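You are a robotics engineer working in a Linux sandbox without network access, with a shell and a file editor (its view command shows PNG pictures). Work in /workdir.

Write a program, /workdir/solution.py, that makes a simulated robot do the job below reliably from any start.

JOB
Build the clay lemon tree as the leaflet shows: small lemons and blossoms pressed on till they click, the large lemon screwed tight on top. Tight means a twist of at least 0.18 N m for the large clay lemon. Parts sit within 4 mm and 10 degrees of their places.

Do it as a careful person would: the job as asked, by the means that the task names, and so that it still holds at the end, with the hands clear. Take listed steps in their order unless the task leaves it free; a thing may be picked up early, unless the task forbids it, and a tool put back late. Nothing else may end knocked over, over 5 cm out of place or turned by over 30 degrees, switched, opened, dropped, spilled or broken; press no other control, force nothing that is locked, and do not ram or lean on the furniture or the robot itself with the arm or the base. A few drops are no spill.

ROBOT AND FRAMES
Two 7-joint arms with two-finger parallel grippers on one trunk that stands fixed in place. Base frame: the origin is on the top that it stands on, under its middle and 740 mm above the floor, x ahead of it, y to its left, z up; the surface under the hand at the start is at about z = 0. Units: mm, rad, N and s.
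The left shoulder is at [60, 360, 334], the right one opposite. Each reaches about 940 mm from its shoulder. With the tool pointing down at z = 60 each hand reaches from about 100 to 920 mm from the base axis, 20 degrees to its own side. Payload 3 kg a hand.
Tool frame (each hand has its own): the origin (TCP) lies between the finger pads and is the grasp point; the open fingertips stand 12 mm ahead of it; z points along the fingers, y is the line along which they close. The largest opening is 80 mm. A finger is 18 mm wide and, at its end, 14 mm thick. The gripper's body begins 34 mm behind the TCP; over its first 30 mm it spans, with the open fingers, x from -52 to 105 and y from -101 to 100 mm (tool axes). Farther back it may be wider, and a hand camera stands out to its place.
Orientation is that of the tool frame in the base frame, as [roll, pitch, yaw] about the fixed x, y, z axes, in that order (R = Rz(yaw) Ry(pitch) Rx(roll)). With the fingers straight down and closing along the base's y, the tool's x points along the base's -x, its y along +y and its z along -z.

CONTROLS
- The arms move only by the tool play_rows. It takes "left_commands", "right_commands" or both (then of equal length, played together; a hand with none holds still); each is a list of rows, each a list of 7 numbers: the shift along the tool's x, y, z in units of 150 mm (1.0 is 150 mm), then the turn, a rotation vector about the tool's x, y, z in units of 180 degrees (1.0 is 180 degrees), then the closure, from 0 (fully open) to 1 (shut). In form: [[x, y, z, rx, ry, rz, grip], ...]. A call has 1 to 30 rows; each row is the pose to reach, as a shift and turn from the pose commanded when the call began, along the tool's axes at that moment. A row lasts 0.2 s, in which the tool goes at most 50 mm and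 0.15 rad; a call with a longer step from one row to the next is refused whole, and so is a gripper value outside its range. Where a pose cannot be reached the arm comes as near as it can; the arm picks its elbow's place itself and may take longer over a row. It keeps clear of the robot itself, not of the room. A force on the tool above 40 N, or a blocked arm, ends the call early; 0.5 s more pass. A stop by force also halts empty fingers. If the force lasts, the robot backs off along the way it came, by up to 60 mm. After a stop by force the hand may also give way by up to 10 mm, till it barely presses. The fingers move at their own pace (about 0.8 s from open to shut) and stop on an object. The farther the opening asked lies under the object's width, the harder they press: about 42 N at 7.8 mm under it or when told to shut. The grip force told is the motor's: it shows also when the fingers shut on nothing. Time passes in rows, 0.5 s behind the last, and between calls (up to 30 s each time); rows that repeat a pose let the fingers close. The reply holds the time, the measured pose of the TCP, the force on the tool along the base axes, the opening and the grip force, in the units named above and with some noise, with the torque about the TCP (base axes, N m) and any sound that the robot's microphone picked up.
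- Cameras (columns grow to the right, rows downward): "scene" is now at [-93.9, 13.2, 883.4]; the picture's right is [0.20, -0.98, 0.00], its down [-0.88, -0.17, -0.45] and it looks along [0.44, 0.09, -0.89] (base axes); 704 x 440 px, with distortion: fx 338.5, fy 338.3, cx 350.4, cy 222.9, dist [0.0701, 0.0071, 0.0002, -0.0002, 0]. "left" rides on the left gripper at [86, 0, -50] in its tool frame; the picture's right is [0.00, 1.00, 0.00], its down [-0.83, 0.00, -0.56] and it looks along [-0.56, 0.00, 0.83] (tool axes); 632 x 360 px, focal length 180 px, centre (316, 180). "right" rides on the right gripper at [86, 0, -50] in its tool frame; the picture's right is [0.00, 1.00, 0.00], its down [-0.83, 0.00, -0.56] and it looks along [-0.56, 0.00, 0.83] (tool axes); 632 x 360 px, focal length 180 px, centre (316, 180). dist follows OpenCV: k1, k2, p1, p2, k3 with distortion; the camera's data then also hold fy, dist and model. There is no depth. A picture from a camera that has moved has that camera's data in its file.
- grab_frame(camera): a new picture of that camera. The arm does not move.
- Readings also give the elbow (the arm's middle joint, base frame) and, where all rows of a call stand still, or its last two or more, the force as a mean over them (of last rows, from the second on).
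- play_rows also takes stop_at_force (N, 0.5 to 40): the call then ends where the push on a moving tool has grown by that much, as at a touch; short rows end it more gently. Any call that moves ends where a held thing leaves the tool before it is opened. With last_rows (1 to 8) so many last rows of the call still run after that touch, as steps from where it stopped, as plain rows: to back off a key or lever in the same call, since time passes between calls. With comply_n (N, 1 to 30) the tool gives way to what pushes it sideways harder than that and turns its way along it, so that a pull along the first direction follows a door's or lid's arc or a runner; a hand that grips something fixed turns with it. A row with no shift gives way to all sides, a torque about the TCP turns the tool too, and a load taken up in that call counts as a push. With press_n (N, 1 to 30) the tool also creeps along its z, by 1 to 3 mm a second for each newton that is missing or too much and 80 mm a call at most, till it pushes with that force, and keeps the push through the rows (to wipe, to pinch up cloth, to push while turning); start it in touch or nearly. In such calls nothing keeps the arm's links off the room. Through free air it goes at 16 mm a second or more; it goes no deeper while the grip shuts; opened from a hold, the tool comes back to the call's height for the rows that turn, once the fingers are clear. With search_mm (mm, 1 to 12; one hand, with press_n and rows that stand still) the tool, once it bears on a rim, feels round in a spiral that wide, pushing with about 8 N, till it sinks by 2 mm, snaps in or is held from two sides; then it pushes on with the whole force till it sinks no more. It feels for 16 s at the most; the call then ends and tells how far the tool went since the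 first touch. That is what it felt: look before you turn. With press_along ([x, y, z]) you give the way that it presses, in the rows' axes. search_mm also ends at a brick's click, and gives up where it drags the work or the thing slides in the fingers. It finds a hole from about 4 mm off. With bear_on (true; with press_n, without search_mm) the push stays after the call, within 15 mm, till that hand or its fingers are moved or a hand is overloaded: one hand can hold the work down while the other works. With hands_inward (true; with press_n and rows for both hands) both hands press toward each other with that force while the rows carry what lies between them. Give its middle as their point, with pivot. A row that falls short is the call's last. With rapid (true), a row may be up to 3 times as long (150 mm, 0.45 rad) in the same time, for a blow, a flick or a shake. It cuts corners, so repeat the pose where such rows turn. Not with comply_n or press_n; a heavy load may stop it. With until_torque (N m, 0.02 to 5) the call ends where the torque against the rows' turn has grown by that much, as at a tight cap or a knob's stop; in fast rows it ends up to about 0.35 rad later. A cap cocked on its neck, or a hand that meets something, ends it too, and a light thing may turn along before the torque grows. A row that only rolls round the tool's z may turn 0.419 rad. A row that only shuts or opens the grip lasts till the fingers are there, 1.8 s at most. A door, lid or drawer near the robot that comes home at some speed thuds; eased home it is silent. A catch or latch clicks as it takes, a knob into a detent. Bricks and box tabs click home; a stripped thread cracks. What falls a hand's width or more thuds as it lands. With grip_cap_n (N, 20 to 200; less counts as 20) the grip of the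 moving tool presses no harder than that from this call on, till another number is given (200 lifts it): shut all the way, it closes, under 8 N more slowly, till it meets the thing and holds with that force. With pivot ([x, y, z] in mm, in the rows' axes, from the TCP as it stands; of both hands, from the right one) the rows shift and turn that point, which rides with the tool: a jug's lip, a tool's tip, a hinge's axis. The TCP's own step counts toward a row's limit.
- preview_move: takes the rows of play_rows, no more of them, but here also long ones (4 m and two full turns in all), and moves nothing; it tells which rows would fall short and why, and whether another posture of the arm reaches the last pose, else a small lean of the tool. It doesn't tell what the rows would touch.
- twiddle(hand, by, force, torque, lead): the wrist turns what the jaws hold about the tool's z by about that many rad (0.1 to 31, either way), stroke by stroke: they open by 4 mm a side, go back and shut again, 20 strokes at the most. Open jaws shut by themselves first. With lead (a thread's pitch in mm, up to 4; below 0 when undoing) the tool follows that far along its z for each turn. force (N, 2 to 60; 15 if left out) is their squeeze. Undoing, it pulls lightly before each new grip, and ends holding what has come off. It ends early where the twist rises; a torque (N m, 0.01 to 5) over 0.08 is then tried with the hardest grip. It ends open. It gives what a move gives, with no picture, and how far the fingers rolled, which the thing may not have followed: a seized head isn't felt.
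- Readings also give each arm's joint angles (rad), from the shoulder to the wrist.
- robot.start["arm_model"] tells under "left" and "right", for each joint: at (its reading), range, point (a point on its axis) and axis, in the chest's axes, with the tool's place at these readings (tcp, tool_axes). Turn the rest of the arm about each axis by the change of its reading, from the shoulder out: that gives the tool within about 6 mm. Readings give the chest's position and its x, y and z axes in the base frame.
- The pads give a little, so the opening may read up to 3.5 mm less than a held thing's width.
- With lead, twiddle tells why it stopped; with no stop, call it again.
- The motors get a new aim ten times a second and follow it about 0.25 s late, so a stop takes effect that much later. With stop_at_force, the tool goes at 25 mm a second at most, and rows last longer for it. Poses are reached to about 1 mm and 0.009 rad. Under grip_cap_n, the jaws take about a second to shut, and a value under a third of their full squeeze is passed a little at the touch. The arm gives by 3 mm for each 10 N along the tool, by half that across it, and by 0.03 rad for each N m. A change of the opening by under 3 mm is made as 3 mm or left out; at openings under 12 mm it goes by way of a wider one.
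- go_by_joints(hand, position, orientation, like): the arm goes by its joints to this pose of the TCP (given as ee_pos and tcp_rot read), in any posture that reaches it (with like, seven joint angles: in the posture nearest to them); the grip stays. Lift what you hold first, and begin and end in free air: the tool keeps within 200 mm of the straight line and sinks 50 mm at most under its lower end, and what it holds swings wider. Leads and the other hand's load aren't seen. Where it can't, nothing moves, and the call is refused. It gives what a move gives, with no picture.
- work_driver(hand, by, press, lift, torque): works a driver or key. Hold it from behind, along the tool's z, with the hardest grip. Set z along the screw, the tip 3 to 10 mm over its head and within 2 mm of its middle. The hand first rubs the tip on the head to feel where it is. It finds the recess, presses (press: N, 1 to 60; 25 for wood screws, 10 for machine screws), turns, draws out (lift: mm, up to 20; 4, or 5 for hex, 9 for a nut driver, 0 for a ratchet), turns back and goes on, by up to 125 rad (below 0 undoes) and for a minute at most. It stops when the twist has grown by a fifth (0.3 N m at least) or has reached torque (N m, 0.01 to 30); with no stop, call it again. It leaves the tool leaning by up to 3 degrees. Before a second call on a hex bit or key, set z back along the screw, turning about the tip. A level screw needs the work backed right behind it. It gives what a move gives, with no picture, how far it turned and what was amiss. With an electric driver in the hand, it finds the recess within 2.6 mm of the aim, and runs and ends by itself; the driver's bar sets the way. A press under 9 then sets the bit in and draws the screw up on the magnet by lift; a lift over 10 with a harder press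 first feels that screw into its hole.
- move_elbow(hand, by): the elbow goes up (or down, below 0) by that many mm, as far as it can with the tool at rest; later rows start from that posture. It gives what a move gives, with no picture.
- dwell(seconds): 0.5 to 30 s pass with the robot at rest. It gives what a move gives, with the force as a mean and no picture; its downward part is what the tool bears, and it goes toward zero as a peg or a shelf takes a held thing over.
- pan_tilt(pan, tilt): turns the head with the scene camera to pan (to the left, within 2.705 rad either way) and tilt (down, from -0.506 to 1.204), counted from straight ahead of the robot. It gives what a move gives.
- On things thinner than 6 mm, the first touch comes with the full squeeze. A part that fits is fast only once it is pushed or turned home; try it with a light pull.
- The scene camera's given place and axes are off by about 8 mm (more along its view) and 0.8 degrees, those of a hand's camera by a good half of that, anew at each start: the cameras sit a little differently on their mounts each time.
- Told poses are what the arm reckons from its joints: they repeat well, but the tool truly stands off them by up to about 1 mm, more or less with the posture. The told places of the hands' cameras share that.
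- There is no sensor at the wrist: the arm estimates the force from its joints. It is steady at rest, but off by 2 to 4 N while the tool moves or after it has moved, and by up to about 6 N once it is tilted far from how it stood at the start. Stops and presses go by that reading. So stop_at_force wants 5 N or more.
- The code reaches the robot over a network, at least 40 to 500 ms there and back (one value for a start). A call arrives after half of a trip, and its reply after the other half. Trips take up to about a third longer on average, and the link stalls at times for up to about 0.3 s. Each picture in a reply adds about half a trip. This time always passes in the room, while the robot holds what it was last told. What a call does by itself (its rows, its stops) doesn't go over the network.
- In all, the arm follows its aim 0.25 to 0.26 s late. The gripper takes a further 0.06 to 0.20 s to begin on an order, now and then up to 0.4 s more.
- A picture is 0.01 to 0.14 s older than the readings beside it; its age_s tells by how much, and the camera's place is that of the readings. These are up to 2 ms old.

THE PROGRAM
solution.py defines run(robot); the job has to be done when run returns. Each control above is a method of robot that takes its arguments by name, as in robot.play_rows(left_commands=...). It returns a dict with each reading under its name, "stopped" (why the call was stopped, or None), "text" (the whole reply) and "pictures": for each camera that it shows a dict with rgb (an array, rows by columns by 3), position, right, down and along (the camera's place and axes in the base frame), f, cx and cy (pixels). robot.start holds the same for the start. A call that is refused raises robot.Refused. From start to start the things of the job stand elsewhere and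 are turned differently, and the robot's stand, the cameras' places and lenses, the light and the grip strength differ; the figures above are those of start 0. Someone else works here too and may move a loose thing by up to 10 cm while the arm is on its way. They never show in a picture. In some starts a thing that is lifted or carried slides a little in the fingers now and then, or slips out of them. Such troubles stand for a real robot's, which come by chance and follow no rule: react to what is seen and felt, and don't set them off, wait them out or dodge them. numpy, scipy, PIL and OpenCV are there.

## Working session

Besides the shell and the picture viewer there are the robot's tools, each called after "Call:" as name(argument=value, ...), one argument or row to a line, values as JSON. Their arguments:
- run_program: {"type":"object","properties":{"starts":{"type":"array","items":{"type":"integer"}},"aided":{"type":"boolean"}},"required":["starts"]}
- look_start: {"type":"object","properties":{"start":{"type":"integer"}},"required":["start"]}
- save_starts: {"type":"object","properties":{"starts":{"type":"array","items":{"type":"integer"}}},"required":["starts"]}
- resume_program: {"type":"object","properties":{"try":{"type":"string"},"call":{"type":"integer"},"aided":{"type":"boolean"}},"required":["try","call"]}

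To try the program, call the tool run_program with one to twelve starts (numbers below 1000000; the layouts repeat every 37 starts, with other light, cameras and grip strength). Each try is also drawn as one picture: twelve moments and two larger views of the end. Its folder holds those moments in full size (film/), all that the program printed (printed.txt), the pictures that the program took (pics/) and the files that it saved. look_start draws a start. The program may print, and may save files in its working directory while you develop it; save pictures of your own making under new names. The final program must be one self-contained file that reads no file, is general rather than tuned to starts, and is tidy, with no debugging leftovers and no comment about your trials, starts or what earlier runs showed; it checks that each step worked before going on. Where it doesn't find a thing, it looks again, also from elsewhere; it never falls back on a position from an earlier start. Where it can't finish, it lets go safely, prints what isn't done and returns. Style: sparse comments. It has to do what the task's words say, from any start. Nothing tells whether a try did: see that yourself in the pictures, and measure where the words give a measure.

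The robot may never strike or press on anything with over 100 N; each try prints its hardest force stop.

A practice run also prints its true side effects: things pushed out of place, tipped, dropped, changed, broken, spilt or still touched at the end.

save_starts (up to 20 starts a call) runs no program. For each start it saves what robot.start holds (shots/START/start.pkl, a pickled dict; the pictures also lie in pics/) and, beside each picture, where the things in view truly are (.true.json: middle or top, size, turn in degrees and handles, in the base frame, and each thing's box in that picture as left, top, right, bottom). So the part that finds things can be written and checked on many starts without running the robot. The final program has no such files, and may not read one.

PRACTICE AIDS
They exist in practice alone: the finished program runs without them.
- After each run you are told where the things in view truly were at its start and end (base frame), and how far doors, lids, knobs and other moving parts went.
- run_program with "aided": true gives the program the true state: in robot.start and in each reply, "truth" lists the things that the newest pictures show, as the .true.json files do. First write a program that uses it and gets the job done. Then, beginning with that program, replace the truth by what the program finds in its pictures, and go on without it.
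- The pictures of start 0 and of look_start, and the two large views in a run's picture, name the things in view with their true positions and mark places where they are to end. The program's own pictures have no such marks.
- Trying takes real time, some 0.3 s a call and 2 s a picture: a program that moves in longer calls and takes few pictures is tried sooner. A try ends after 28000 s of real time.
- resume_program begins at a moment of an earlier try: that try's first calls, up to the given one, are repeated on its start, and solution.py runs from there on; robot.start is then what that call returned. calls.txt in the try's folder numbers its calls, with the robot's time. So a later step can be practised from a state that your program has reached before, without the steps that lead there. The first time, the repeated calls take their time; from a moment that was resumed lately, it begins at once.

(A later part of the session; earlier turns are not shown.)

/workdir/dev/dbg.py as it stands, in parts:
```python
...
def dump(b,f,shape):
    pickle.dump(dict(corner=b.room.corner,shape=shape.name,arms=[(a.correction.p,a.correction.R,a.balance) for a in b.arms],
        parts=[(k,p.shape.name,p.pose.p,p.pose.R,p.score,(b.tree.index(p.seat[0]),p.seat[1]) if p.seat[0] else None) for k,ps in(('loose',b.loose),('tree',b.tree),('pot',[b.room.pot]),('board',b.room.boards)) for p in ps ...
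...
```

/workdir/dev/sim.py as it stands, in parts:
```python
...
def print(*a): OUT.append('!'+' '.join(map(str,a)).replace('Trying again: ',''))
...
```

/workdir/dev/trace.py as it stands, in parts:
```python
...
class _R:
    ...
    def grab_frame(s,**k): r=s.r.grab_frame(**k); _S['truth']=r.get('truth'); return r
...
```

```bash
cd /workdir; cat src/h_plan.py src/j_rig.py
```

```text
# ---------------------------------------------------------------- choosing grasps

@dataclass(eq=False)
class Goal:
    """Where a part is let go; it comes in along the way and may be spun about its axis by any of the spins."""
    pose: Pose
    way: np.ndarray
    spins: np.ndarray
    cost: float = 0.0
    peg: int = None


@dataclass
class Option:
    """A tool pose, the way in from its approach pose, and the posture for that approach."""
    cost: float
    tool: Pose = None
    way: np.ndarray = None
    gap: float = 0.0
    part: Part = None
    goal: Goal = None
    width: float = 0.0
    leeway: float = 0.0
    arm: Arm = None
    q: np.ndarray = None

    @property
    def above(self):
        return self.tool.moved(-self.way)


NOTHING = Option(np.inf)
SPINS = np.arange(24) * np.pi / 12
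FINE_SPINS = np.arange(48) * np.pi / 24
LEANS = deg([0, 15, -15, 30, -30, 45, -45, 60, -60, 75, -75, 90, -90])
ALL_LEANS = deg(np.arange(-165, 181, 15))
SOCKET = 15.0
LEAN_TOLL = {LEMON: 2.0, BLOSSOM: 4.0, BIG_BRANCH: 3.0, SMALL_BRANCH: 3.0, BIG_LEMON: 1.5, LONG_TRUNK: 1.0, SHORT_TRUNK: 1.0}
# How far the fingers stay short of the middle, and how much wider they open than the part, each with its cost.
DEPTHS = ((0, 0.0), (3, 0.7), (6, 1.5), (8.5, 4.0))
MARGINS = ((16, 0.0), (9, 1.0), (5, 4.0))


def best_option(arm, candidates, obstacles, load=NO_BALLS, limit=np.inf):
    """The cheapest of the candidates that leaves the hand and the arm clear all the way in."""
    candidates = [replace(c) for c in candidates if c.cost < limit and not arm.shuns(c.tool)]
    for gap in sorted({c.gap for c in candidates}):
        group = [c for c in candidates if c.gap == gap]
        p, R, way = (np.array(values) for values in zip(*[(c.tool.p, c.tool.R, c.way) for c in group]))
        least = np.full(len(group), 1e3)
        for share in (0, 0.2, 0.4, 0.7, 1):
            live = least > 1
            if live.any():
                room = arm.hand_gaps(p[live] - way[live] * share, R[live], gap, obstacles, load if share == 1 else NO_BALLS)
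                least[live] = np.minimum(least[live], room)
        for c, room in zip(group, least):
            c.cost = c.cost + 0.06 * max(8 - room, 0) ** 2 if room > 1 else np.inf
    queue = sorted(candidates, key=lambda c: c.cost)
    best = NOTHING
    while queue and queue[0].cost + 0.7 < min(best.cost, limit):
        batch, queue = [c for c in queue[:16] if c.cost < limit], queue[16:]
        for c, q, cost in zip(batch, *arm.postures([[c.above, c.tool] for c in batch], obstacles)):
            if c.cost + cost < min(best.cost, limit):
                best = replace(c, cost=c.cost + cost, arm=arm, q=q)
    return best


def easiest(arms, candidates, obstacles, limit=np.inf):
    return min((best_option(arm, candidates, obstacles, limit=limit) for arm in arms), key=lambda option: option.cost)


def grasps(part, lean, spin=0.0, skew=0.0):
    """Ways to take the part with the tool leaning that much from its axis.

    The spin is counted from the twigs or petals. With a skew, the hand is turned about the vertical afterwards.
    """
    shape, height, width = part.shape, part.shape.waist, part.shape.width
    poses, spins = [level_frame(part.pose)], FINE_SPINS if part.lies else SPINS
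    if shape.pegs:
        poses, spins, height = [part.pose], QUARTERS, 8 + 12 * np.cos(lean) + 9 * abs(np.sin(lean))
    elif skew:
        height = shape.height / 2
    elif shape is BLOSSOM and np.cos(lean) < -0.3:
        height, width = 1.0, SOCKET
    elif shape is BLOSSOM and not part.lies:
        poses, spins = [part.pose], np.arange(10) * np.pi / 5
    elif shape in TRUNKS:
        poses.append(poses[0] @ Pose(Z * shape.height, DOWN))
    found = []
    for pose, about in itertools.product(poses, spins + spin):
        middle, R = pose @ (Z * height), turn(Z * skew) @ pose.R @ tool_axes(about, lean)
        if R[2, 2] > -0.4 or abs(R[2, 1]) > 0.55:
            continue
        if skew:
            extent = (pose @ shape.points - middle) @ R[:, 1]
            middle, width = middle + R[:, 1] * (extent.min() + extent.max()) / 2, float(np.round(np.ptp(extent)))
        way = -50 * unit(Z - R[:, 1] * R[2, 1])
        for (back, shallow), (margin, narrow) in itertools.product(DEPTHS[:1] if shape.pegs else DEPTHS, MARGINS):
            cost, tool = 6 * abs(R[2, 1]) + shallow + narrow, Pose(middle - R[:, 2] * back, R)
            found.append(Option(cost, tool, way, width + margin, replace(part, pose=pose), width=width, leeway=0.3 * width if skew else 4.0))
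    return found


def mounting_turns(part):
    """Cost, lean, spin and skew of the grasps in which the part can be put on the tree."""
    spins = [(0.0, 0)]
    if part.shape.pegs:
        spins = [(0.0, spin) for spin in range(0, 90, 15)]
    elif part.shape is BLOSSOM and not part.lies:
        spins += [(1.5, 9), (1.5, -9), (2.5, 18)]
    return [(LEAN_TOLL[part.shape] * abs(lean) + 0.2 * (lean < 0) + cost, lean, deg(spin), 0.0) for lean in LEANS for cost, spin in spins]


def shifting_turns(part):
    """The same for all grasps that lift the part; those between the usual ones are tried last."""
    turns = [(cost, spin, 0) for cost, lean, spin, _ in mounting_turns(part) if not lean]
    if not part.lies:
        turns += [(6.0, deg(spin), 0) for spin in (5, -5)]
    elif part.shape in (LEMON, BIG_LEMON):
        turns += [(6.0 if skew % 30 else 3.0, 0.0, skew) for skew in range(-75, 91, 15) if skew]
    else:
        turns += [(3.0, 0.0, 90), (6.0, 0.0, 15), (6.0, 0.0, -15), (8.0, 0.0, 30), (8.0, 0.0, -30)]
    return [(cost + rare, lean + deg(off), spin, deg(skew)) for lean in ALL_LEANS for cost, spin, skew in turns for rare, off in ((0, 0), (5, 7.5))]


def placings(held, goals, gap):
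    """Tool poses that bring the held part to the goals."""
    found = []
    for goal in goals:
        for spin in goal.spins:
            pose = goal.pose @ Pose(R=turn(Z * spin))
            tool = pose @ held.pose.inv()
            if tool.R[2, 2] < 0.3 and abs(tool.R[2, 1]) < 0.35:
                found.append(Option(goal.cost + 3 * abs(tool.R[2, 1]), tool, goal.way, gap, replace(held, pose=pose), goal))
    return found


def plan_transfer(arms, part, goals, obstacles, turns, limit=np.inf):
    """The best grasp from which the same arm can bring the part to one of the goals with some room to spare."""
    around = np.vstack([obstacles, part.balls - (0, 0, 0, 4)])
    best = NOTHING
    for (cost, lean, spin, skew), arm in itertools.product(sorted(turns), sorted(arms, key=lambda a: norm(a.shoulder - part.centre))):
        spare = min(best.cost, limit) - cost
        if spare < 2:
            break
        pick = best_option(arm, grasps(part, lean, spin, skew), around, limit=spare - 2)
        if pick is not NOTHING:
            held = replace(part, pose=pick.tool.inv() @ pick.part.pose)
            place = best_option(arm, placings(held, goals, pick.width + 10), obstacles + (0, 0, 0, 1), held.balls, spare - pick.cost - 0.5)
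            if place is not NOTHING:
                best = replace(pick, cost=cost + pick.cost + place.cost)
    return best


def plan_view(arms, target, obstacles, earlier=()):
    """A close view of the target with a free line of sight, from a side not used in the earlier views."""
    sights = obstacles[norm(obstacles[:, :3] - target) > 30]
    best = NOTHING
    for arm in sorted(arms, key=lambda a: a.parked):
        candidates = []
        for distance, lean, yaw in itertools.product((150, 200, 270), deg([0, 25]), SPINS[::2]):
            tool = arm.aim(target, distance, yaw, lean)
            eye = tool @ arm.mount.p
            line = np.linspace(target, eye, 16)[None, 2:]
            cost = (distance - 150) / 30 + lean + arm.parked + 0.4 * np.clip(16 - ball_gaps(line, np.zeros(14), sights)[0], 0, 20)
            cost += sum(8 * max(0.9 - angle(eye - target, view.pose.p - target), 0) for view in earlier)
            candidates.append(Option(cost, tool, np.zeros(3), arm.gap))
        option = best_option(arm, candidates, obstacles + (0, 0, 0, 15), limit=best.cost)
        best = option if option.cost < best.cost else best
    return best

# ---------------------------------------------------------------- keeping track of the table

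SURVEY = [((480, 270), 420, 0, 0), ((300, 250), 350, 0, 25), ((330, 100), 410, 60, 0),
          ((350, 200), 390, -80, 10), ((200, 130), 400, -170, 5), ((180, 160), 380, -25, 50)]


class Rig:
    def __init__(self, robot):
        self.robot, self.state = robot, dict(robot.start)
        self.room = Room()
        self.loose, self.tree = [], []
        self.arms = [Arm(self, 'left'), Arm(self, 'right')]
        self.random = np.random.default_rng(1)

    def call(self, name, **arguments):
        try:
            reply = getattr(self.robot, name)(**arguments)
        except self.robot.Refused as refusal:
            raise NoWay(f'refused: {refusal}') from refusal
        self.state.update(reply)
        return reply

    def obstacles(self, but=None):
        return np.vstack([self.room.edges()] + [part.balls for part in self.loose + self.tree if part is not but])

    def overview(self):
        """Parks both arms and finds the room and the pot roughly, with the head's camera."""
        for arm in self.arms:
            arm.set_gap(OPEN)
            arm.line(Pose((400, arm.side * max(200, abs(arm.pose.p[1])), max(420, arm.pose.p[2])), DOWN))
        for arm in self.arms:
            arm.park()
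        self.call('pan_tilt', pan=0.0, tilt=1.15)
        view = View(self.robot.grab_frame(camera='scene')['pictures']['scene'])
        view.adjust(Pose(), white_balance([view]))
        self.room.corner = find_corner([view]) + (-20, 10, 0)
        self.room.pot = find_pot([view])

    def sweep(self, arm, vary):
        """Pictures of the arm's half of the table; with vary, from other places."""
        views = []
        arm.set_gap(OPEN)
        for (x, y), distance, yaw, lean in SURVEY:
            dx, dy, further, around = vary * self.random.uniform((-90, -90, -110, -40), (60, 150, 0, 40))
            target = np.array([x + dx, arm.side * (y + dy), 0])
            for rise in (0, 50, 100):
                tool = arm.aim(target, distance + further + rise, arm.side * deg(yaw + around), deg(lean))
                if arm.hand_gaps(tool.p[None], tool.R[None], OPEN, self.obstacles())[0] > 30:
                    with contextlib.suppress(NoWay):
                        arm.travel(tool)
                        views.append(arm.look())
                    break
        return views

    def calibrated_sweep(self, arm):
        views = []
        for attempt in range(4):
            views += self.sweep(arm, attempt > 0)
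            with contextlib.suppress(Trouble):
                arm.correction, doubt = calibrate(views)
                if doubt < 1.3:
                    arm.balance = white_balance(views)
                    for view in views:
                        view.adjust(arm.correction, arm.balance)
                    return views
        raise Trouble(f'the {arm.name} camera could not be calibrated')

    def measure(self):
        views = [view for arm in self.arms[::-1] for view in self.calibrated_sweep(arm)]
        self.room.corner = find_corner(views)
        self.survey(views)

    def survey(self, views=None):
        """Finds the pot, the boards and the parts that are not on the tree yet."""
        found = []
        for attempt in range(4):
            views = views or [view for arm in sorted(self.arms, key=lambda a: a.parked) for view in self.sweep(arm, attempt > 0)]
            if not attempt:
                self.locate_pot(views)
                self.room.boards = [board for board in find_boards(views, self.room) if board.score > 0.15]
            for view, part in itertools.product(views, self.tree):
                for _, points in part.shape.pieces:
                    view.screen(part.pose @ points)
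            found = find_parts(views, self.room, self.wanted(), found)
            self.loose, views = found, None
            if len(found) == sum(self.wanted().values()):
                break

    def wanted(self):
        return {shape: count - sum(part.shape is shape for part in self.tree) for shape, count in KIT.items()}

    def locate_pot(self, views):
        near = fit(self.room.pot, views, (8, 8, 0.5), 0.002, 0.2, (10, 7, 4, 2, 1.5), self.tree)
        pot = max(near, find_pot(views, self.tree), key=lambda p: p.score + 0.1 * (p is near))
        if pot.score < 0.15:
            raise Trouble('the pot was not found')
        self.move_pot(pot)

    def move_pot(self, pot):
        old = self.room.pot.pose
        pot.pose = pot.pose @ Pose(R=turn(Z * np.round((old.yaw - pot.pose.yaw) / QUARTERS[1]) * QUARTERS[1]))
        for part in self.tree:
            part.pose = pot.pose @ old.inv() @ part.pose
        self.room.pot = pot

    def close_views(self, target, count=2, earlier=()):
        views = list(earlier)
        for _ in range(count + 3):
            option = plan_view(self.arms, target, self.obstacles(), views)
            if option is not NOTHING and option.arm.approach(option):
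                views.append(option.arm.look())
            if option is NOTHING or len(views) == count:
                break
        return views

    def inspect(self, part):
        """Measures a loose part and its neighbours from close by, till it is clear how it lies."""
        for arm in self.arms:
            if arm.gap < 70:
                arm.set_gap(OPEN)
        others, views = [other for other in self.loose + self.tree if other is not part], []
        for count in (2, 3, 4):
            views = self.close_views(part.centre, count, views)
            if part.shape.pegs:
                seen = fit(part, views, 3, 0.1, 0.1, (5, 3, 2, 1.5), nearby(part, others))
            else:
                spot = part.pose @ (Z * part.shape.height / 2) * (X + Y) + Z * (part.pose @ part.shape.points)[:, 2].min()
                seen = identify(part.shape, spot, views, others, [part.pose])
            seen = settle(seen, views, self.room, nearby(seen, others))
            if seen.score < 0.3:
                raise Trouble(f'the {part.shape.name} is not where it was')
            doubtful = part.shape in (LEMON, BIG_LEMON) and seen.lies and sum(end_vote(seen, view) for view in views) < 0.9
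            if len(views) > 1 and not doubtful:
                break
        part.pose, part.score = seen.pose, seen.score
        for other in self.loose:
            if other is not part and norm(other.centre - part.centre) < 70:
                seen = fit(other, views, 2, 0.1, 0.2, (3, 2), [part])
                other.pose = seen.pose if seen.score > 0.4 else other.pose

    def free_spots(self, part):
        """Open, flat places away from the tree, the nearest first."""
        spots = GRID[::5, ::5].reshape(-1, 3)
        spots = spots[(spots[:, 0] > 150) & (spots[:, 0] < 480) & (np.abs(spots[:, 1]) < 420)]
        spots = spots + Z * self.room.floor(spots)[:, None]
        size = part.shape.half[0]
        ring = lathe([(size + 14, 0)], sides=12)
        flat = np.all(self.room.floor(spots[:, None] + ring) == spots[:, 2:], 1)
        room = np.minimum(ball_gaps(spots[:, None] + Z * 15, np.zeros(1), self.obstacles(part)), self.room.wall_distance(spots + Z * 60) - 40) - size
        from_rod = norm((spots - self.room.pot.pose.p)[:, :2])
        from_arms = np.min([norm((spots - arm.shoulder)[:, :2]) for arm in self.arms], 0)
        cost = np.maximum(50 - room, 0) / 8 + np.maximum(240 - from_rod, 0) / 15 + np.maximum(280 - from_arms, 0) / 30
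        cost += np.maximum(200 - self.room.wall_distance(spots + Z * 160), 0) / 60
        cost = np.where(flat & (room > 8), cost + norm(spots - part.centre) / 400 + self.random.uniform(0, 0.5, len(spots)), np.inf)
        chosen = []
        while len(chosen) < 4 and np.isfinite(cost.min()):
            chosen.append((spots[cost.argmin()], cost.min()))
            cost[norm(spots - chosen[-1][0]) < 90] = np.inf
        return chosen
```

```bash
cd /workdir; cat src/k_build.py
```

```text
# ---------------------------------------------------------------- building the tree

STEPS = [LONG_TRUNK, BIG_BRANCH] + [LEMON] * 4 + [BLOSSOM] * 4 + [LONG_TRUNK, SMALL_BRANCH] + [LEMON] * 4 + [SHORT_TRUNK, BIG_LEMON]
# The tilts from which a part settles well when it is let go, each with its cost.
RESTING = {LEMON: ((0, 1), (90, 3)), BIG_LEMON: ((90, 0),), BIG_BRANCH: ((0, 0),), SMALL_BRANCH: ((0, 0),),
           BLOSSOM: ((0, 0), (12, 3), (70, 14), (85, 15), (100, 16)),
           LONG_TRUNK: ((0, 0), (15, 3), (90, 14)), SHORT_TRUNK: ((0, 0), (15, 1), (30, 3), (90, 14))}
PEG_HEIGHT, THREAD_START, TWIST = 11.0, 189.0, 0.3


def held_part(arm):
    return replace(arm.held, pose=arm.pose @ arm.held.pose)


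def peg_pose(branch, index):
    """The seat of a level branch under the peg's tip, leaning outward as the branch does when it is pressed."""
    seat = branch.shape.pegs[index][1]
    tip = branch.pose @ (seat + Z * PEG_HEIGHT)
    return Pose((*tip[:2], branch.pose.p[2] + seat[2]), turn(np.cross(Z, unit(tip - branch.pose.p)) * deg(3)))


class Builder(Rig):
    @property
    def stack(self):
        return [part for part in self.tree if part.shape not in FRUIT]

    @property
    def top(self):
        return POT_TOP + sum(part.shape.height for part in self.stack)

    def goals(self, shape):
        if shape in FRUIT:
            branch, colour = self.stack[-1], 'yellow' if shape is LEMON else 'white'
            taken = [part.seat for part in self.tree]
            return [Goal(peg_pose(branch, i), -45 * Z, SPINS, peg=i)
                    for i, (cup, _) in enumerate(branch.shape.pegs) if cup == colour and (branch, i) not in taken]
        heights = [THREAD_START] if shape is BIG_LEMON else sorted({max(self.top, z) for z in (168, 160, 150, 130, 105, 0)})
        return [Goal(self.room.pot.pose @ Pose(Z * z), Z * (z - ROD_TOP - 25), QUARTERS if shape.pegs else SPINS, (z - self.top) / 200 + 5 * (z > self.top + 75))
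                for z in heights]

    def resting_goals(self, part):
        """Open places to put the part down: upright if it stands well, or else with its top towards an arm."""
        shape, goals = part.shape, []
        for spot, cost in self.free_spots(part):
            towards = min((arm.shoulder - spot for arm in self.arms), key=norm) * (X + Y)
            for tilt, extra in RESTING[shape] + ((np.degrees(part.tilt), 30),) * (not shape.pegs):
                for bearing in SPINS[::3] if tilt else [0.0]:
                    askew = 0.7 * abs(angle(heading(bearing), towards) - 0.8) * (tilt > 50)
                    goals.append(Goal(rest_pose(shape, spot, tilt, bearing), -50 * Z, SPINS, cost + extra + askew))
        return goals

    # taking

    def go_to_best(self, plan):
        """Brings an arm to the approach pose of the best option that it can get to."""
        for _ in range(5):
            option = plan()
            if option is NOTHING:
                break
            if not option.arm.held and abs(option.arm.gap - option.gap) > 1:
                option.arm.set_gap(option.gap)
            if option.arm.approach(option):
                return option
        return NOTHING

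    def go_to_goal(self, arm, goals):
        option = self.go_to_best(lambda: best_option(arm, placings(arm.held, goals, arm.width + 9), self.obstacles(), arm.load))
        if option is NOTHING:
            raise Trouble(f'the {arm.held.shape.name} cannot be brought to its place in this grasp')
        return option

    def pick(self, part, option):
        arm, view = option.arm, option.arm.look()
        seen = fit(option.part, [view], 0.4, 0.02, 0.05, (3, 2, 1.5), nearby(part, [p for p in self.loose if p is not part]))
        shift = seen.centre - option.part.centre
        if seen.score < 0.2 or norm(shift) > 4 or part.lies and end_vote(seen, view) < -0.85:
            raise Trouble(f'the {part.shape.name} does not lie as it did')
        tool = option.tool.moved(shift * (X + Y))
        if arm.line(tool, 10, stop_at_force=8) and norm(arm.pose.p - tool.p) > 3:
            arm.failed.append(option.tool)
            arm.line(option.above, 15)
            raise Trouble(f'the fingers met something at the {part.shape.name}')
        arm.set_gap(0, grip_cap_n=35 if part.shape is LEMON else 25)
        if not -option.leeway < arm.gap - option.width < 2.5:
            arm.set_gap(option.gap)
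            arm.line(option.above, 15)
            raise Trouble(f'the {part.shape.name} is not between the fingers')
        pose = arm.pose.inv() @ seen.pose
        across = (pose @ part.shape.pieces[0][1])[:, 1] if option.width in (part.shape.width, SOCKET) else (pose @ part.shape.points)[:, 1]
        arm.held, arm.width = Part(part.shape, pose.moved(-Y * (across.min() + across.max()) / 2)), arm.gap
        self.loose.remove(part)
        if arm.line(option.above, 15, stop_at_force=25):
            raise Trouble(f'the {part.shape.name} did not come up')
        return arm

    def check_hold(self, arm, view, keen=False):
        """Measures how the part sits in the fingers now. Of a round one, the camera sees only a slide across its sight."""
        part = held_part(arm)
        if arm.gap < arm.width - 6:
            raise Trouble(f'the {part.shape.name} has slipped out')
        if end_vote(part, view) < -0.85:
            arm.held = arm.held.flipped
            raise Trouble(f'the {part.shape.name} is held the wrong way round')
        if part.shape.pegs or part.shape in TRUNKS:
            kept, slid = fit(part, [view], 0.2, 0.01, 0.01, (2, 1.5)), fit(part, [view], 2.0, 0.15, 0.1, (8, 6, 4, 2.5, 1.5))
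            if slid.score > max(0.35, kept.score + (0 if keen else 0.15)):
                arm.held.pose = arm.pose.inv() @ slid.pose
            return
        slid = fit(part, [view], 3.0, 0.01, 0.03, (7, 4, 2.5, 1.5))
        across = unit(np.cross(part.centre - view.pose.p, arm.pose.R[:, 1]))
        slide = (slid.centre - part.centre) @ across
        if slid.score > 0.2 and (keen or abs(slide) > part.shape.width / 15):
            arm.held.pose = arm.pose.inv() @ part.pose.moved(across * slide)

    def release(self, arm, above):
        arm.set_gap(arm.width + 9)
        arm.held = None
        arm.line(arm.pose.moved(Z * (above.p - arm.pose.p)), 16)

    def put_down(self, arm):
        held = arm.held
        option = self.go_to_goal(arm, self.resting_goals(held_part(arm)))
        self.check_hold(arm, arm.look())
        tool = option.tool
        lowest = ((tool @ held.pose) @ held.shape.points)[:, 2].min() - self.room.floor(option.part.centre)
        arm.line(tool.moved(-Z * (lowest + 0.5)), 5, stop_at_force=6)
        self.loose.append(held_part(arm))
        self.release(arm, option.above)

    def plan_shift(self, part):
        return plan_transfer(self.arms, part, self.resting_goals(part), self.obstacles(part), shifting_turns(part))

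    def plan_mount(self, part, limit=np.inf):
        return plan_transfer(self.arms, part, self.goals(part.shape), self.obstacles(part), mounting_turns(part), limit)

    def shift_one(self, parts):
        """Puts the first of the parts that can be taken down where, and so that, it is easier to take."""
        for part in parts:
            if self.plan_shift(part) is not NOTHING:
                self.inspect(part)
                option = self.go_to_best(lambda: self.plan_shift(part))
                if option is not NOTHING:
                    self.put_down(self.pick(part, option))
                    return True
        return False

    def fetch(self, shape):
        """Takes a part of that shape in a grasp that brings it to the tree; rather than use an awkward one, it shifts the part first."""
        for limit in (13, 16, np.inf, np.inf, np.inf, np.inf):
            parts = sorted((p for p in self.loose if p.shape is shape), key=lambda p: p.tilt + (p.score < 0.35) + self.random.uniform(0, 0.3))
            if not parts:
                raise Trouble(f'no {shape.name} was found')
            part = next((p for p in parts if self.plan_mount(p, limit) is not NOTHING), parts[0])
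            self.inspect(part)
            option = self.go_to_best(lambda: self.plan_mount(part, limit))
            if option is not NOTHING:
                return self.pick(part, option)
            neighbours = sorted(nearby(part, [p for p in self.loose if p not in parts]), key=lambda p: norm(p.centre - part.centre))
            self.shift_one([part] + [p for p in parts + neighbours if p is not part and limit == np.inf])
        raise Trouble(f'no grasp brings the {shape.name} to the tree')

    def clear_around_pot(self):
        """Moves parts away that the grown tree would make hard to take."""
        pot = self.room.pot.pose
        crown = place_balls(pot, balls(lathe([(75, 100), (70, 130), (46, 180)], sides=16), 18))
        for part in sorted(self.loose, key=lambda p: -norm(p.centre - pot.p)):
            if norm((part.centre - pot.p)[:2]) < 200 and part.shape is not BIG_BRANCH:
                candidates, obstacles = [c for lean in ALL_LEANS for c in grasps(part, lean)], self.obstacles(part)
                limit = min(easiest(self.arms, candidates, obstacles, 9).cost, 9) + 3
                if easiest(self.arms, candidates, np.vstack([obstacles, crown]), limit) is NOTHING:
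                    self.shift_one([part])

    # mounting

    def check_tree(self, view, held=()):
        """Measures the pot and the top branch again; a branch can tip and turn a little on the rod."""
        seen = fit(self.room.pot, [view], (0.15, 0.15, 0.05), 0.001, 0.003, (3, 2, 1.5), self.tree + list(held))
        if seen.score > 0.25:
            self.move_pot(seen)
        branch = next((part for part in self.tree[::-1] if part.shape.pegs), None)
        if branch:
            others = [part for part in self.tree if part is not branch] + list(held)
            seen = max((fit(replace(branch, pose=branch.pose.turned(Z * spin)), [view], (0.5, 0.5, 0.3), 0.06, 0.04, (6, 4, 2, 1.5), others)
                        for spin in deg([0, 9, -9])), key=lambda p: p.score)
        if seen.score < (0.2 if len(self.tree) < len(STEPS) - 2 else 0.1):
            raise Trouble('the tree has been moved')
        if branch:
            for part in self.tree:
                if part.seat[0] is branch:
                    part.pose = seen.pose @ branch.pose.inv() @ part.pose
            branch.pose = seen.pose

    def line_up(self, arm, again):
        """Brings the held part over a goal, and tells the goal and the tool pose there after a last look."""
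        shape = arm.held.shape
        for _ in range(3):
            goals = self.goals(shape)
            option = self.go_to_goal(arm, goals)
            view = arm.look()
            self.check_hold(arm, view, again)
            self.check_tree(view, [held_part(arm)])
            goal = self.goals(shape)[goals.index(option.goal)]
            pose = goal.pose @ option.goal.pose.inv() @ option.part.pose
            if not shape.pegs:
                now = held_part(arm).pose.R
                pose = Pose(goal.pose.p, swing(now[:, 2], goal.pose.axis) @ now)
            tool = pose @ arm.held.pose.inv()
            if norm(tool.p - option.tool.p) < 5 and norm(turn_of(tool.R @ option.tool.R.T)) < 0.12:
                return goal, tool
        raise Trouble(f'the {shape.name} cannot be brought to the tree in this grasp')

    def lower(self, arm, tool, depth):
        """Lowers the held part from over a tip, that high above the tool pose, till it is there or bears on something."""
        arm.heard = ''
        if arm.line(tool.moved(Z * (depth + 5)), 12, 1.0, stop_at_force=10):
            raise Trouble(f'the {arm.held.shape.name} met something over the tree')
        arm.line(tool, 4, stop_at_force=6)

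    def press_on(self, arm):
        shape, branch = arm.held.shape, self.stack[-1]
        for again in (False, True, True):
            goal, tool = self.line_up(arm, again)
            seat, above = branch.shape.pegs[goal.peg][1], tool.moved(-goal.way)
            self.lower(arm, tool, (branch.pose @ seat - goal.pose.p)[2] + PEG_HEIGHT)
            arm.push(-Z, 9, 5)
            if arm.pose.p[2] > tool.p[2] + 2.5:
                arm.push(-Z, 9, 2, search_mm=4)
            for force in (13, 18, 23, 28):
                off = arm.pose.p - tool.p
                if 'snap' in arm.heard or norm(off[:2]) > 6 or not -14 < off[2] < 4 or arm.push(-Z, force, 8)['stopped']:
                    break
            if 'snap' not in arm.heard:
                deepest = arm.pose
                arm.line(deepest.moved(Z * 20), 15)
                if 'snap' in arm.heard:
                    arm.line(deepest, 4, stop_at_force=6)
            if 'snap' in arm.heard:
                spin = held_part(arm).pose.R
                self.tree.append(Part(shape, Pose(branch.pose @ seat, swing(spin[:, 2], branch.pose.axis) @ spin), seat=(branch, goal.peg)))
                return self.release(arm, above)
            arm.line(above, 16, stop_at_force=20)
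        raise Trouble(f'the {shape.name} did not click')

    def slide_on(self, arm):
        shape = arm.held.shape
        for again in (False, True, True):
            goal, tool = self.line_up(arm, again)
            self.lower(arm, tool, ROD_TOP - goal.pose.p[2])
            if arm.pose.p[2] > tool.p[2] + 4:
                arm.push(-Z, 9, 2, search_mm=4)
            if arm.pose.p[2] < tool.p[2] + 4 and norm((arm.pose.p - tool.p)[:2]) < 6:
                spin, height = held_part(arm).pose.R, THREAD_START if shape is BIG_LEMON else self.top
                self.tree.append(Part(shape, Pose(self.room.pot.pose.p + Z * height, swing(spin[:, 2], Z) @ spin)))
                return self.release(arm, tool.moved(-goal.way))
            arm.line(arm.pose.moved(Z * (tool.p - goal.way - arm.pose.p)), 16, stop_at_force=20)
        raise Trouble(f'the {shape.name} did not go on the rod')

    def push_home(self, seen):
        """Takes hold of the newest part of the tree where it is seen to hang, and pushes it down."""
        candidates, obstacles = [c for lean in LEANS for c in grasps(seen, lean)], self.obstacles(self.tree[-1])
        option = self.go_to_best(lambda: easiest(self.arms, candidates, obstacles))
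        if option is not NOTHING:
            arm = option.arm
            if not arm.line(option.tool, 10, stop_at_force=8):
                arm.set_gap(0, grip_cap_n=30)
                arm.push(-Z, 25 if seen.shape in FRUIT else 8, 12)
                arm.set_gap(option.gap)
            arm.line(option.above, 16)

    def confirm(self, arm):
        """Sees that the newest part of the tree is in its place."""
        part, views = self.tree[-1], [arm.look()]
        if not part.shape.pegs:
            self.check_tree(views[0])
        rises = (0, 7) if part.shape in FRUIT + (BIG_LEMON,) else np.arange(0, ROD_TOP - part.pose.p[2], 8)
        for attempt in range(4):
            fits = [fit(replace(part, pose=part.pose.moved(Z * rise)), views, 1.2, 0.06, 0.1, (4, 2.5, 1.5), self.tree[:-1]) for rise in rises]
            seen = max(fits, key=lambda p: p.score + 0.08 * (p is fits[0]))
            if seen.score > 0.15 and norm(seen.centre - part.centre) < 3.5:
                part.pose = seen.pose if part.shape.pegs else part.pose
                return
            if attempt and seen.score > 0.3:
                self.push_home(seen)
            views = self.close_views(part.centre)
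        self.tree.pop()
        raise Trouble(f'the {part.shape.name} is not in its place')

    def tighten(self):
        lemon = self.tree[-1]
        for _ in range(3):
            candidates = [Option(0.0, Pose(lemon.pose.p + Z * 30, tool_axes(spin)), -50 * Z, BIG_LEMON.width + 14) for spin in SPINS]
            option = self.go_to_best(lambda: easiest(self.arms, candidates, self.obstacles(lemon)))
            if option is NOTHING:
                break
            arm = option.arm
            arm.heard = ''
            if not arm.line(option.tool, 10, stop_at_force=8):
                for _ in range(6):
                    reply = arm.call('twiddle', hand=arm.name, by=12.0, force=15, torque=TWIST, lead=0.8)
                    if reply['stopped']:
                        break
                arm.set_gap(option.gap)
            arm.line(arm.pose.moved(Z * 50), 16)
            if 'torque asked for' in arm.heard:
                lemon.pose.p[2] = self.top - BIG_LEMON.height
                return self.confirm(arm)
        raise Trouble('the large lemon did not get tight')

    # the whole job

    def free_hands(self):
        for arm in self.arms:
            if arm.held and arm.gap < arm.width - 6:
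                arm.held = None
            for _ in range(4):
                if not arm.parked and arm.gaps(arm.q[None], self.obstacles())[0] < 10:
                    arm.line(arm.pose.moved(Z * 25), 16, stop_at_force=15)
            if arm.held:
                self.put_down(arm)

    def persist(self, action, *arguments):
        for attempt in range(3):
            try:
                if attempt:
                    self.free_hands()
                    self.survey()
                return action(*arguments)
            except Trouble as trouble:
                print(f'Trying again: {trouble}')
        raise Trouble('too many tries failed')

    def add(self, shape, count):
        if len(self.tree) < count:
            arm = self.fetch(shape)
            (self.press_on if shape in FRUIT else self.slide_on)(arm)
            self.confirm(arm)

    def build(self):
        self.overview()
        self.measure()
        for count, shape in enumerate(STEPS, 1):
            if shape is BIG_BRANCH:
                self.persist(self.clear_around_pot)
            self.persist(self.add, shape, count)
        self.persist(self.tighten)


def run(robot):
    builder = Builder(robot)
    try:
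        builder.build()
        print('The lemon tree is built.')
    except Trouble as trouble:
        left = [shape.name for shape in STEPS[len(builder.tree):]] + ['tightening the large lemon']
        print(f'Not finished: {trouble}. Still to do: {", ".join(left)}.')
        with contextlib.suppress(Trouble):
            builder.free_hands()
    for arm in builder.arms:
        with contextlib.suppress(Trouble):
            arm.park()
```

```bash
cd /workdir; cat dev/lib.py dev/lg.sh dev/sum.sh; sh dev/lg.sh 028_start12 495 520 220 | grep -v genexpr; sed -n 510,522p runs/028_start12/calls.txt | cut -c1-400; ls runs/028_start12 runs/028_start12/film
```

```text
import pickle,time,glob,sys,os,json
for _f in sorted(glob.glob('/workdir/src/*.py')): exec(compile(open(_f).read(),_f,'exec'))
MOUNT=Pose((86,0,-50),np.array([[0,-0.8269,-0.5624],[1,0,0],[0,-0.5624,0.8269]]))
_st=pickle.load(open('/workdir/shots/0/start.pkl','rb'))
CH={h:Chain(_st['arm_model'][h],Pose(_st['chest position'],np.array(_st['chest axes']).T)) for h in('left','right')}
def bodyballs(h,q):
    sd=1 if h=='left' else -1; p,R,pts,ax=CH[h].forward(q); sh=CH[h].points[0]
    return np.vstack([balls(link_points(pts,ax,sd)[0],LINK_RADII),chain_of_balls(sh*(X+Y)+Z*20,sh,62,45)])
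def loadview(f,corr=None,bal=None):
    d=pickle.load(open(f,'rb')); v=View(d['pic']); h=d['hand']
    v.tool=v.told@MOUNT.inv(); v.gap=d['state'][h+'_finger_gap']; v.d=d
    v.fingers=hand_screens(v.tool,v.gap); v.screens=[ball_corners(b) for k in CH for b in bodyballs(k,d['state'][k+'_joint angles'])]
    v.adjust(corr or Pose(),np.ones(3) if bal is None else bal)
    return v
def overlay(shape,pose,v,S=5,pad=12,others=(),size=None):
    pts,n,col=outline(shape,pose,v,others)[:3]
    allp=v.project(pose@np.vstack([p for _,p in shape.pieces]))
    x0,y0=np.clip(allp.min(0)-pad,0,(600,330)).astype(int); x1,y1=np.clip(allp.max(0)+pad,20,(632,360)).astype(int)
    x1=max(x1,x0+10);y1=max(y1,y0+10)
    if size: S=size/max(x1-x0,y1-y0)
    im=cv2.resize(v.rgb[y0:y1,x0:x1,::-1],None,fx=S,fy=S,interpolation=cv2.INTER_CUBIC)
    if len(pts):
        for u in v.project(pose@pts):
            cv2.circle(im,tuple(((u-(x0,y0)+.5)*S).astype(int).tolist()),1,(255,0,255),-1)
    return im
def sheet(ims,out,cols):
    H=max(i.shape[0] for i in ims);W=max(i.shape[1] for i in ims)
    ims=[cv2.copyMakeBorder(i,0,H-i.shape[0],0,W-i.shape[1],0) for i in ims]
    while len(ims)%cols: ims.append(np.zeros_like(ims[0]))
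    cv2.imwrite(out,np.vstack([np.hstack(ims[i:i+cols]) for i in range(0,len(ims),cols)]))
def truth(n):
    seen={}
    for c in ('scene','left','right'):
        for t in json.load(open(f'/workdir/shots/{n%37}/pics/000_{c}.true.json'))['things']: seen[(t['name'],tuple(t['centre']))]=t
    return list(seen.values())
SURV={int(d.split('start')[1]):d for d in glob.glob('/workdir/runs/009_*')+glob.glob('/workdir/runs/010_*')}
def survey(n):
    c=f'/tmp/cal{n}.pkl'; cal=pickle.load(open(c,'rb')) if os.path.exists(c) else {}
    out=[]
    for h in('left','right'):
        vs=[loadview(f) for f in sorted(glob.glob(f'{SURV[n]}/c_{h}?.pkl'))]
        if h not in cal: k,d=calibrate(vs); cal[h]=(k.p,k.R,d)
        b=white_balance(vs)
        for v in vs: v.adjust(Pose(*cal[h][:2]),b)
        out+=vs
    pickle.dump(cal,open(c,'wb')); return out
SH={s.name:s for s in list(KIT)+[POT]}
def lv(run,n):
    d=pickle.load(open(f'{run}/v/{n:03d}.pkl','rb')); p,R=d['told']
    v=View(dict(rgb=cv2.imread(f'{run}/v/{n:03d}.png')[...,::-1],f=d['f'],cx=d['centre'][0]+.5,cy=d['centre'][1]+.5,position=p,right=R[:,0],down=R[:,1],along=R[:,2]))
    v.fingers=d['fingers']; v.screens=[ball_corners(b) for k,q in zip(CH,d['qs']) for b in bodyballs(k,q)]+list(d['screens'])
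    v.adjust(Pose(*d['corr']),d['bal']); v.d=d; v.tool=Pose(*d['tool']); v.parts={}; nb=0
    for k,name,p,R in d['parts']:
        if k=='board': sh=BOARDS[int(p[1]<0)]
        else: sh=SH[name]
        v.parts.setdefault(k,[]).append(Part(sh,Pose(p,R)))
    return v
def lsurvey(run,ids,last):
    ref={}
    for n in last: v=lv(run,n); ref[v.d['hand']]=v.d
    vs=[lv(run,n) for n in ids]
    for v in vs: r=ref[v.d['hand']]; v.adjust(Pose(*r['corr']),r['bal'])
    return vs
def load_ck(b,f):
    d=pickle.load(open(f,'rb')); b.room=Room(); b.room.corner=d['corner']; b.loose,b.tree=[],[]
    for k,name,p,R,sc,seat in d['parts']:
        if k=='pot': b.room.pot=Part(POT,Pose(p,R),sc)
        elif k=='board': b.room.boards.append(Part(BOARDS[int(p[1]<d['corner'][1]-600)],Pose(p,R),sc))
        else: getattr(b,k).append(Part(SH[name],Pose(p,R),sc,(b.tree[seat[0]],seat[1]) if seat else (None,None)))
    for a,(p,R,bal) in zip(b.arms,d['arms']): a.correction,a.balance=Pose(p,R),bal
    return d
# lg.sh RUN from to : compact log
awk -v a=$2 -v b=$3 '$1>=a && $1<=b' /workdir/runs/$1*/log.txt | grep -v "^ *[0-9]* \{5,\}[a-z]* \?[a-z]*\( piece\)\?(" | grep -v "> pick\|> line_up\|> press_on\|> slide_on\|> confirm\|> inspect\|check_tree v[0-9]* pot\|stop_at_force': 25\|stop_at_force': 10" | sed "s/play_rows //; s/stopped in row [0-9]* ([a-z]* hand)://; s/'//g; s/ \+/ /g; s/ ray [-0-9.]*//; s/ x([-0-9. ]*)//; s/ h-\?[0-9]* y-\?[0-9.]*//; s/small lemon/sl/; s/large branch/LB/; s/small branch/SB/; s/ piece//; s/check_//; s/stop_at_force/saf/; s/the \(left\|right\) tool went since the first touch/went/" | cut -c1-${4:-170}
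# sum.sh RUN : the troubles of each try of a run
for d in /workdir/runs/$1_*; do echo "== $(basename $d)"; grep "^ *[0-9]* *! add\|! tighten\|! clear\|! free_hands\|BAD\|FAILED\|limit at\|blocked\|thud\|pop\|left the tool\|push_home\|Error" $d/log.txt | sed "s/ \+/ /g; s/'//g; s/play_rows //; s/ h-\?[0-9]* y-\?[0-9.]*//; s/small lemon/sl/; s/Trouble//; s/; the commanded.*//; s/ x([-0-9. ]*)//; s/(the readings.*//" | cut -c1-150 | head -${2:-14}; done
 509 < survey v102 (-102.0 651.0 0.0) pot(329.1 45.8 -0.2) t0 s0.53 [(0.5 0.5 1.6), (-0.6 2.9 -7.8)]
 509 > add blossom 10
 515 . go_by_joints l (503.9 361.1 125.7) F (-1 2 -1) gap 79.9 stopped (left hand): the force on the tool passed its limit at 218 N (the readings are from after the stop)
 515 ! add Trouble(move stopped: stopped (left hand): the force on the tool passed its limit at 218 N (the readings are from after the stop); the commanded pose is now the measured one)
 515 > free_hands
 515 > survey
510 872.1 s go_by_joints
511 873.0 s play_rows
512 873.2 s grab_frame
513 875.8 s go_by_joints
514 878.1 s go_by_joints
515 879.6 s go_by_joints
516 880.5 s play_rows
517 881.7 s go_by_joints
518 884.5 s go_by_joints
519 885.4 s play_rows
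520 885.6 s grab_frame
521 887.0 s go_by_joints
522 887.9 s play_rows
runs/028_start12:
calls.txt
ck1.pkl
ck10.pkl
ck2.pkl
ck3.pkl
ck4.pkl
ck5.pkl
ck6.pkl
ck7.pkl
ck8.pkl
ck9.pkl
film
film.png
log.txt
pics
printed.txt
solution.py
v

runs/028_start12/film:
00_0s.png
01_37s.png
02_87s.png
03_127s.png
04_185s.png
05_259s.png
06_324s.png
07_446s.png
08_647s.png
09_801s.png
10_945s.png
11_1080s.png
```

```bash
cd /workdir; awk '$1>=505 && $1<=540' runs/028_start12/log.txt | cut -c1-200 | head -50; cat runs/028_start12/printed.txt | cut -c1-600; cat dev/sim.py
```

```text
 509 < survey v102 (-102.0 651.0 0.0) pot(329.1 45.8 -0.2) t0 h16 y77.8 s0.53 ['(0.5 0.5 1.6)', '(-0.6 2.9 -7.8)']
 509     small branch(404.0 -311.9 8.9) t0 h-164 y55.8 s0.73
 509     small lemon(270.2 -294.8 7.8) t1 h82 y11.1 s0.83
 509     small lemon(370.0 -94.6 23.8) t93 h-88 y61.3 s0.79
 509     short trunk piece(253.0 274.2 9.1) t0 h-43 y-3.5 s0.79
 509     large lemon(209.1 221.3 34.3) t99 h-117 y97.7 s0.77
 509     long trunk piece(336.9 430.2 10.9) t93 h90 y-116.4 s0.77
 509     small lemon(481.1 -420.7 11.1) t78 h136 y92.9 s0.76
 509     small lemon(445.2 -185.5 22.2) t87 h-2 y-153.8 s0.74
 509     blossom(510.9 347.7 9.1) t74 h116 y140.7 s0.29
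 509     board(327.9 303.3 -0.4) t0 h82 y0.2 s0.58
 509     board(328.1 -207.0 -0.2) t0 h-101 y0.0 s0.62
 509 > add blossom 10
 509  > inspect blossom(510.9 347.7 9.1) t74 h116 y140.7 s0.29
 515  . go_by_joints l  (503.9 361.1 125.7) F (-1 2 -1) gap 79.9 stopped (left hand): the force on the tool passed its limit at 218 N (the readings are from after the stop)
 515 ! add Trouble('move stopped: stopped (left hand): the force on the tool passed its limit at 218 N (the readings are from after the stop); the commanded pose is now the measured one')
 515 > free_hands
 515 > survey
Trying again: the blossom does not lie as it did
Trying again: move stopped: stopped (left hand): the force on the tool passed its limit at 218 N (the readings are from after the stop); the commanded pose is now the measured one
Trying again: the blossom is not where it was
Not finished: too many tries failed. Still to do: blossom, long trunk piece, small branch, small lemon, small lemon, small lemon, small lemon, short trunk piece, large lemon, tightening the large lemon.
real 1075 cpu 245 calls 636 looks 137 []
exec(open('/workdir/dev/lib.py').read())
import importlib.util,io
sp=importlib.util.spec_from_file_location('fake','/workdir/dev/fake.py'); fk=importlib.util.module_from_spec(sp); sp.loader.exec_module(fk)
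NM={'small clay lemon':LEMON,'white clay blossom':BLOSSOM,'long trunk piece':LONG_TRUNK,'short trunk piece':SHORT_TRUNK,'large leafy branch':BIG_BRANCH,'small leafy branch':SMALL_BRANCH}
def layout(n):
    f=f'/workdir/dev/lay/{n}.pkl'; room=Room()
    if os.path.exists(f):
        d=pickle.load(open(f,'rb')); room.corner=d['corner']; parts=[]
        for k,name,p,R in d['parts']:
            if k=='pot': room.pot=Part(POT,Pose(p,R),.7)
            elif k=='board': room.boards.append(Part(BOARDS[len(room.boards)],Pose(p,R),.7))
            elif k=='loose': parts.append(Part(SH[name],Pose(p,R),.7))
        return room,parts
    rnd=np.random.default_rng(n); off=np.array((50,-125,0) if n in(13,19,20,25,26,34) else (-50,0,0) if n==28 else (0,0,0),float)
    room.corner=np.array([-102,650,0.])+off; room.boards=[Part(BOARDS[0],Pose(off+(328.5,303,0))),Part(BOARDS[1],Pose(off+(328.5,-206,0)))]; parts=[]
    for t in truth(n):
        c=np.array(t['centre'],float)
        if 'pot' in t['name']: room.pot=Part(POT,Pose(c*(X+Y),turn(Z*deg(t['yaw']))),.7); continue
        s=NM[t['name']]
        if any(norm(p.pose@(Z*p.shape.height/2)-c)<8 for p in parts): continue
        R=turn(Z*deg(t['yaw']+90*(not s.pegs)*0))if s.pegs else turn(Z*deg(t['yaw']-90))@turn(Y*deg(t['tilt']))
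        parts.append(Part(s,Pose(c-R[:,2]*(10 if s.pegs else s.height/2),R),.7))
    for s,k in KIT.items():
        while sum(p.shape is s for p in parts)<k:
            spot=off+(rnd.uniform(150,450),rnd.uniform(-380,-60) if s is not BIG_LEMON else rnd.uniform(100,420),0); spot[2]=room.floor(spot)
            p=Part(s,rest_pose(s,spot,88 if s in(LEMON,BIG_LEMON) else 0,rnd.uniform(0,6.3)),.7)
            if ball_gaps(p.balls[None,:,:3],p.balls[:,3],np.vstack([room.edges()]+[o.balls for o in parts]))[0]>2 and room.distance(p.centre[None]+Z*10)[0]>20: parts.append(p)
    return room,parts
def fit(part,*a,**k): return replace(part,score=.7)
Builder.check_tree=lambda *a:None
def settle(p,*a): return p
def end_vote(*a): return 1
def identify(shape,spot,views,others=(),guesses=(),share=0): return Part(shape,guesses[0],.7)
class V: pose=None
def look(s): v=V(); v.pose=s.pose@s.mount; return v
Arm.look=look
OUT=[]
_pick=Builder.pick
def pick(s,part,o):
    s.robot.width=o.width; l=o.tool.R.T@o.part.pose.axis
    OUT.append(f"{''.join(w[0] for w in part.shape.name.split()[:2])}{np.degrees(part.tilt):.0f}{o.arm.name[0].upper()}{np.degrees(np.arctan2(l[0],-l[2])):.0f}c{o.cost:.0f}"); return _pick(s,part,o)
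Builder.pick=pick
_pd=Builder.put_down
def pd(s,a):
    _pd(s,a); p=s.loose[-1]; OUT[-1]='['+OUT[-1]+f'>{np.degrees(p.tilt):.0f}]'
    if p.shape is BLOSSOM and 2>p.tilt>.5: p.pose=rest_pose(BLOSSOM,p.centre*(X+Y)+Z*s.room.floor(p.centre),68,np.arctan2(*p.pose.axis[1::-1]))
    return p
Builder.put_down=pd
_sg=Arm.set_gap
def sg(s,g,**k): r=_sg(s,g,**k); s.rig.state[s.name+'_finger_gap']=s.rig.robot.st[s.name+'_finger_gap']=g or s.rig.robot.width; return r
Arm.set_gap=sg
class F(fk.Fake):
    def play_rows(s,**k):
        g={h:s.st[h+'_finger_gap'] for h in s.ch}; r=fk.Fake.play_rows(s,**k)
        for h in g: r[h+'_finger_gap']=s.st[h+'_finger_gap']=g[h]
        r['text']='snap' if 'press_n' in k else ''; return r
    def twiddle(s,**k): return dict(s.st,stopped='x',text='torque asked for')
def make(n):
    b=Builder(F(n,globals())); b.room,b.loose=layout(n); b.survey=b.measure=lambda *a:None
    def overview():
        for a in b.arms: a.line(Pose((400,a.side*max(200,abs(a.pose.p[1])),max(420,a.pose.p[2])),DOWN))
        for a in b.arms: a.park()
    b.overview=overview; return b
def print(*a): OUT.append('!'+' '.join(map(str,a)).replace('Trying again: ',''))
if __name__=='__main__':
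  for n in map(int,sys.argv[1:]):
    OUT.clear(); t=time.time(); b=make(n)
    try: b.build(); ok='ok'
    except Trouble as e: ok='FAILED'
    show=[o for o in OUT if o[0] in'[!' or int(o.split('c')[-1])>=9 or os.environ.get('ALL')]
    sys.stdout.write(f'{n} {ok} {time.time()-t:.0f}s {b.robot.calls}c '+' '.join(dict.fromkeys(show))[:700]+'\n'); sys.stdout.flush()
```

View /workdir/runs/028_start12/film/10_945s.png

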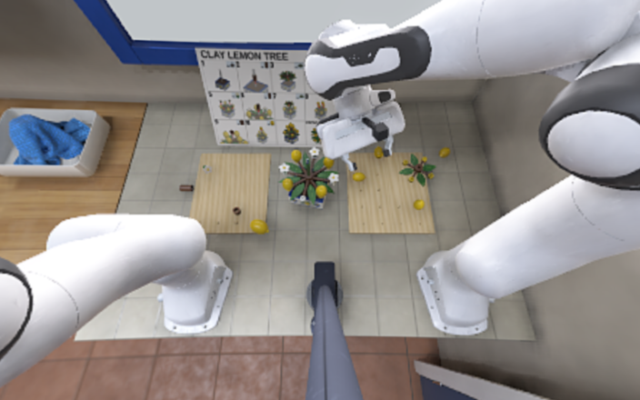

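```bash
cd /workdir; cat > solution.py <<'E'
import numpy as np, pickle
def run(robot):
    s=robot.start
    print(s['text'][:900])
    pickle.dump({k:v for k,v in s.items() if k!='pictures'},open('state.pkl','wb'))
    robot.grab_frame(camera='left')
    robot.pan_tilt(pan=0.5,tilt=0.8)
    robot.grab_frame(camera='scene')
    robot.grab_frame(camera='right')
E
```

```text
(no output)
```

Call:
resume_program(
  try="028_start12",
  call=515,
  aided=true,
)

```text
start 12: the program ran to its end; ended at 882 s after 4 calls; force stops 1, the hardest at 174 N; side effects: tree leaflet is still touched; picture: runs/029_start12/film.png
truly, at the start (base frame, mm): majolica pot middle [329.0, 46.0, 100.0], turned 168.0 degrees; long trunk piece middle [337.0, 447.0, 11.0], turned 0.0 degrees; long trunk piece middle [216.0, 332.0, 27.0], turned -90.0 degrees; short trunk piece middle [253.0, 274.0, 18.0], turned 40.0 degrees; large leafy branch middle [368.0, 303.0, 19.0], turned -90.0 degrees; small leafy branch middle [404.0, -312.0, 19.0], turned 146.0 degrees; small clay lemon middle [270.0, -120.0, 31.0], turned -90.0 degrees; small clay lemon middle [270.0, -178.0, 31.0], turned -90.0 degrees; small clay lemon middle [270.0, -236.0, 31.0], turned -90.0 degrees; small clay lemon middle [270.0, -294.0, 31.0], turned -90.0 degrees; white clay blossom middle [190.0, -92.0, 20.0], turned -19.0 degrees; white clay blossom middle [145.0, -165.0, 11.0], turned 14.0 degrees; white clay blossom middle [212.0, -236.0, 20.0], turned -90.0 degrees; white clay blossom middle [212.0, -294.0, 20.0], turned -90.0 degrees; small clay lemon middle [452.0, -87.0, 25.0], turned 127.0 degrees; small clay lemon middle [328.0, -178.0, 31.0], turned -90.0 degrees
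truly, at the end (base frame, mm): majolica pot middle [329.0, 46.0, 100.0], turned 168.0 degrees; long trunk piece middle [337.0, 447.0, 11.0], turned 0.0 degrees; long trunk piece middle [330.0, 46.0, 78.0], turned -49.0 degrees; short trunk piece middle [253.0, 274.0, 18.0], turned 40.0 degrees; large leafy branch middle [330.0, 45.0, 106.0], turned -102.0 degrees; small leafy branch middle [404.0, -312.0, 19.0], turned 146.0 degrees; small clay lemon middle [271.0, 8.0, 127.0], turned -31.0 degrees; small clay lemon middle [389.0, 83.0, 127.0], turned -29.0 degrees; small clay lemon middle [367.0, -14.0, 127.0], turned -119.0 degrees; small clay lemon middle [270.0, -294.0, 31.0], turned -90.0 degrees; white clay blossom middle [402.0, 29.0, 116.0], turned 26.0 degrees; white clay blossom middle [406.0, 391.0, 20.0], turned 46.0 degrees; white clay blossom middle [314.0, -27.0, 116.0], turned -105.0 degrees; white clay blossom middle [346.0, 118.0, 116.0], turned -121.0 degrees; small clay lemon middle [466.0, -406.0, 16.0], turned -115.0 degrees; small clay lemon middle [292.0, 104.0, 127.0], turned 15.0 degrees
t: 879.9
left_ee_pos: [505.3, 360.2, 130.8]
left_tcp_rot: [-3.136, 0.0, -1.574]
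left_ft_force: [-1.8, 1.5, 3.3]
left_wrist_torque: [0.02, -0.34, 0.23]
left_finger_gap: 79.6
left_grasp_force: 0.1
left_joint angles: [-0.106, 0.084, 0.103, 2.588, -0.019, 0.464, 1.581]
left_elbow: [168.0, 362.9, 642.0]
right_ee_pos: [333.0, -360.1, 658.0]
right_tcp_rot: [-3.124, 0.04, -2.745]
right_ft_force: [0.8, 2.2, -1.2]
right_wrist_torque: [-0.17, 0.07, -0.15]
right_finger_gap: 79.6
right_grasp_force: 0.0
right_joint angles: [0.003, -0.7, -0.002, 1.85, -0.002, 1.948, -0.394]
right_elbow: [-81.1, -361.0, 629.0]
chest position: [0.1, 0.1, 333.9]
chest axes: [[1.0, 0.0, 0.0001], [0.0, 1.0, 0.0], [-0.0001, 0.0, 1.0]]
head pan, tilt: [0.0, 1.152]
stops so far: 1, the hardest at 174 N
stopped (left hand): the force on the tool passed its limit at 174 N (the readings are from after the stop); the commanded pos
```

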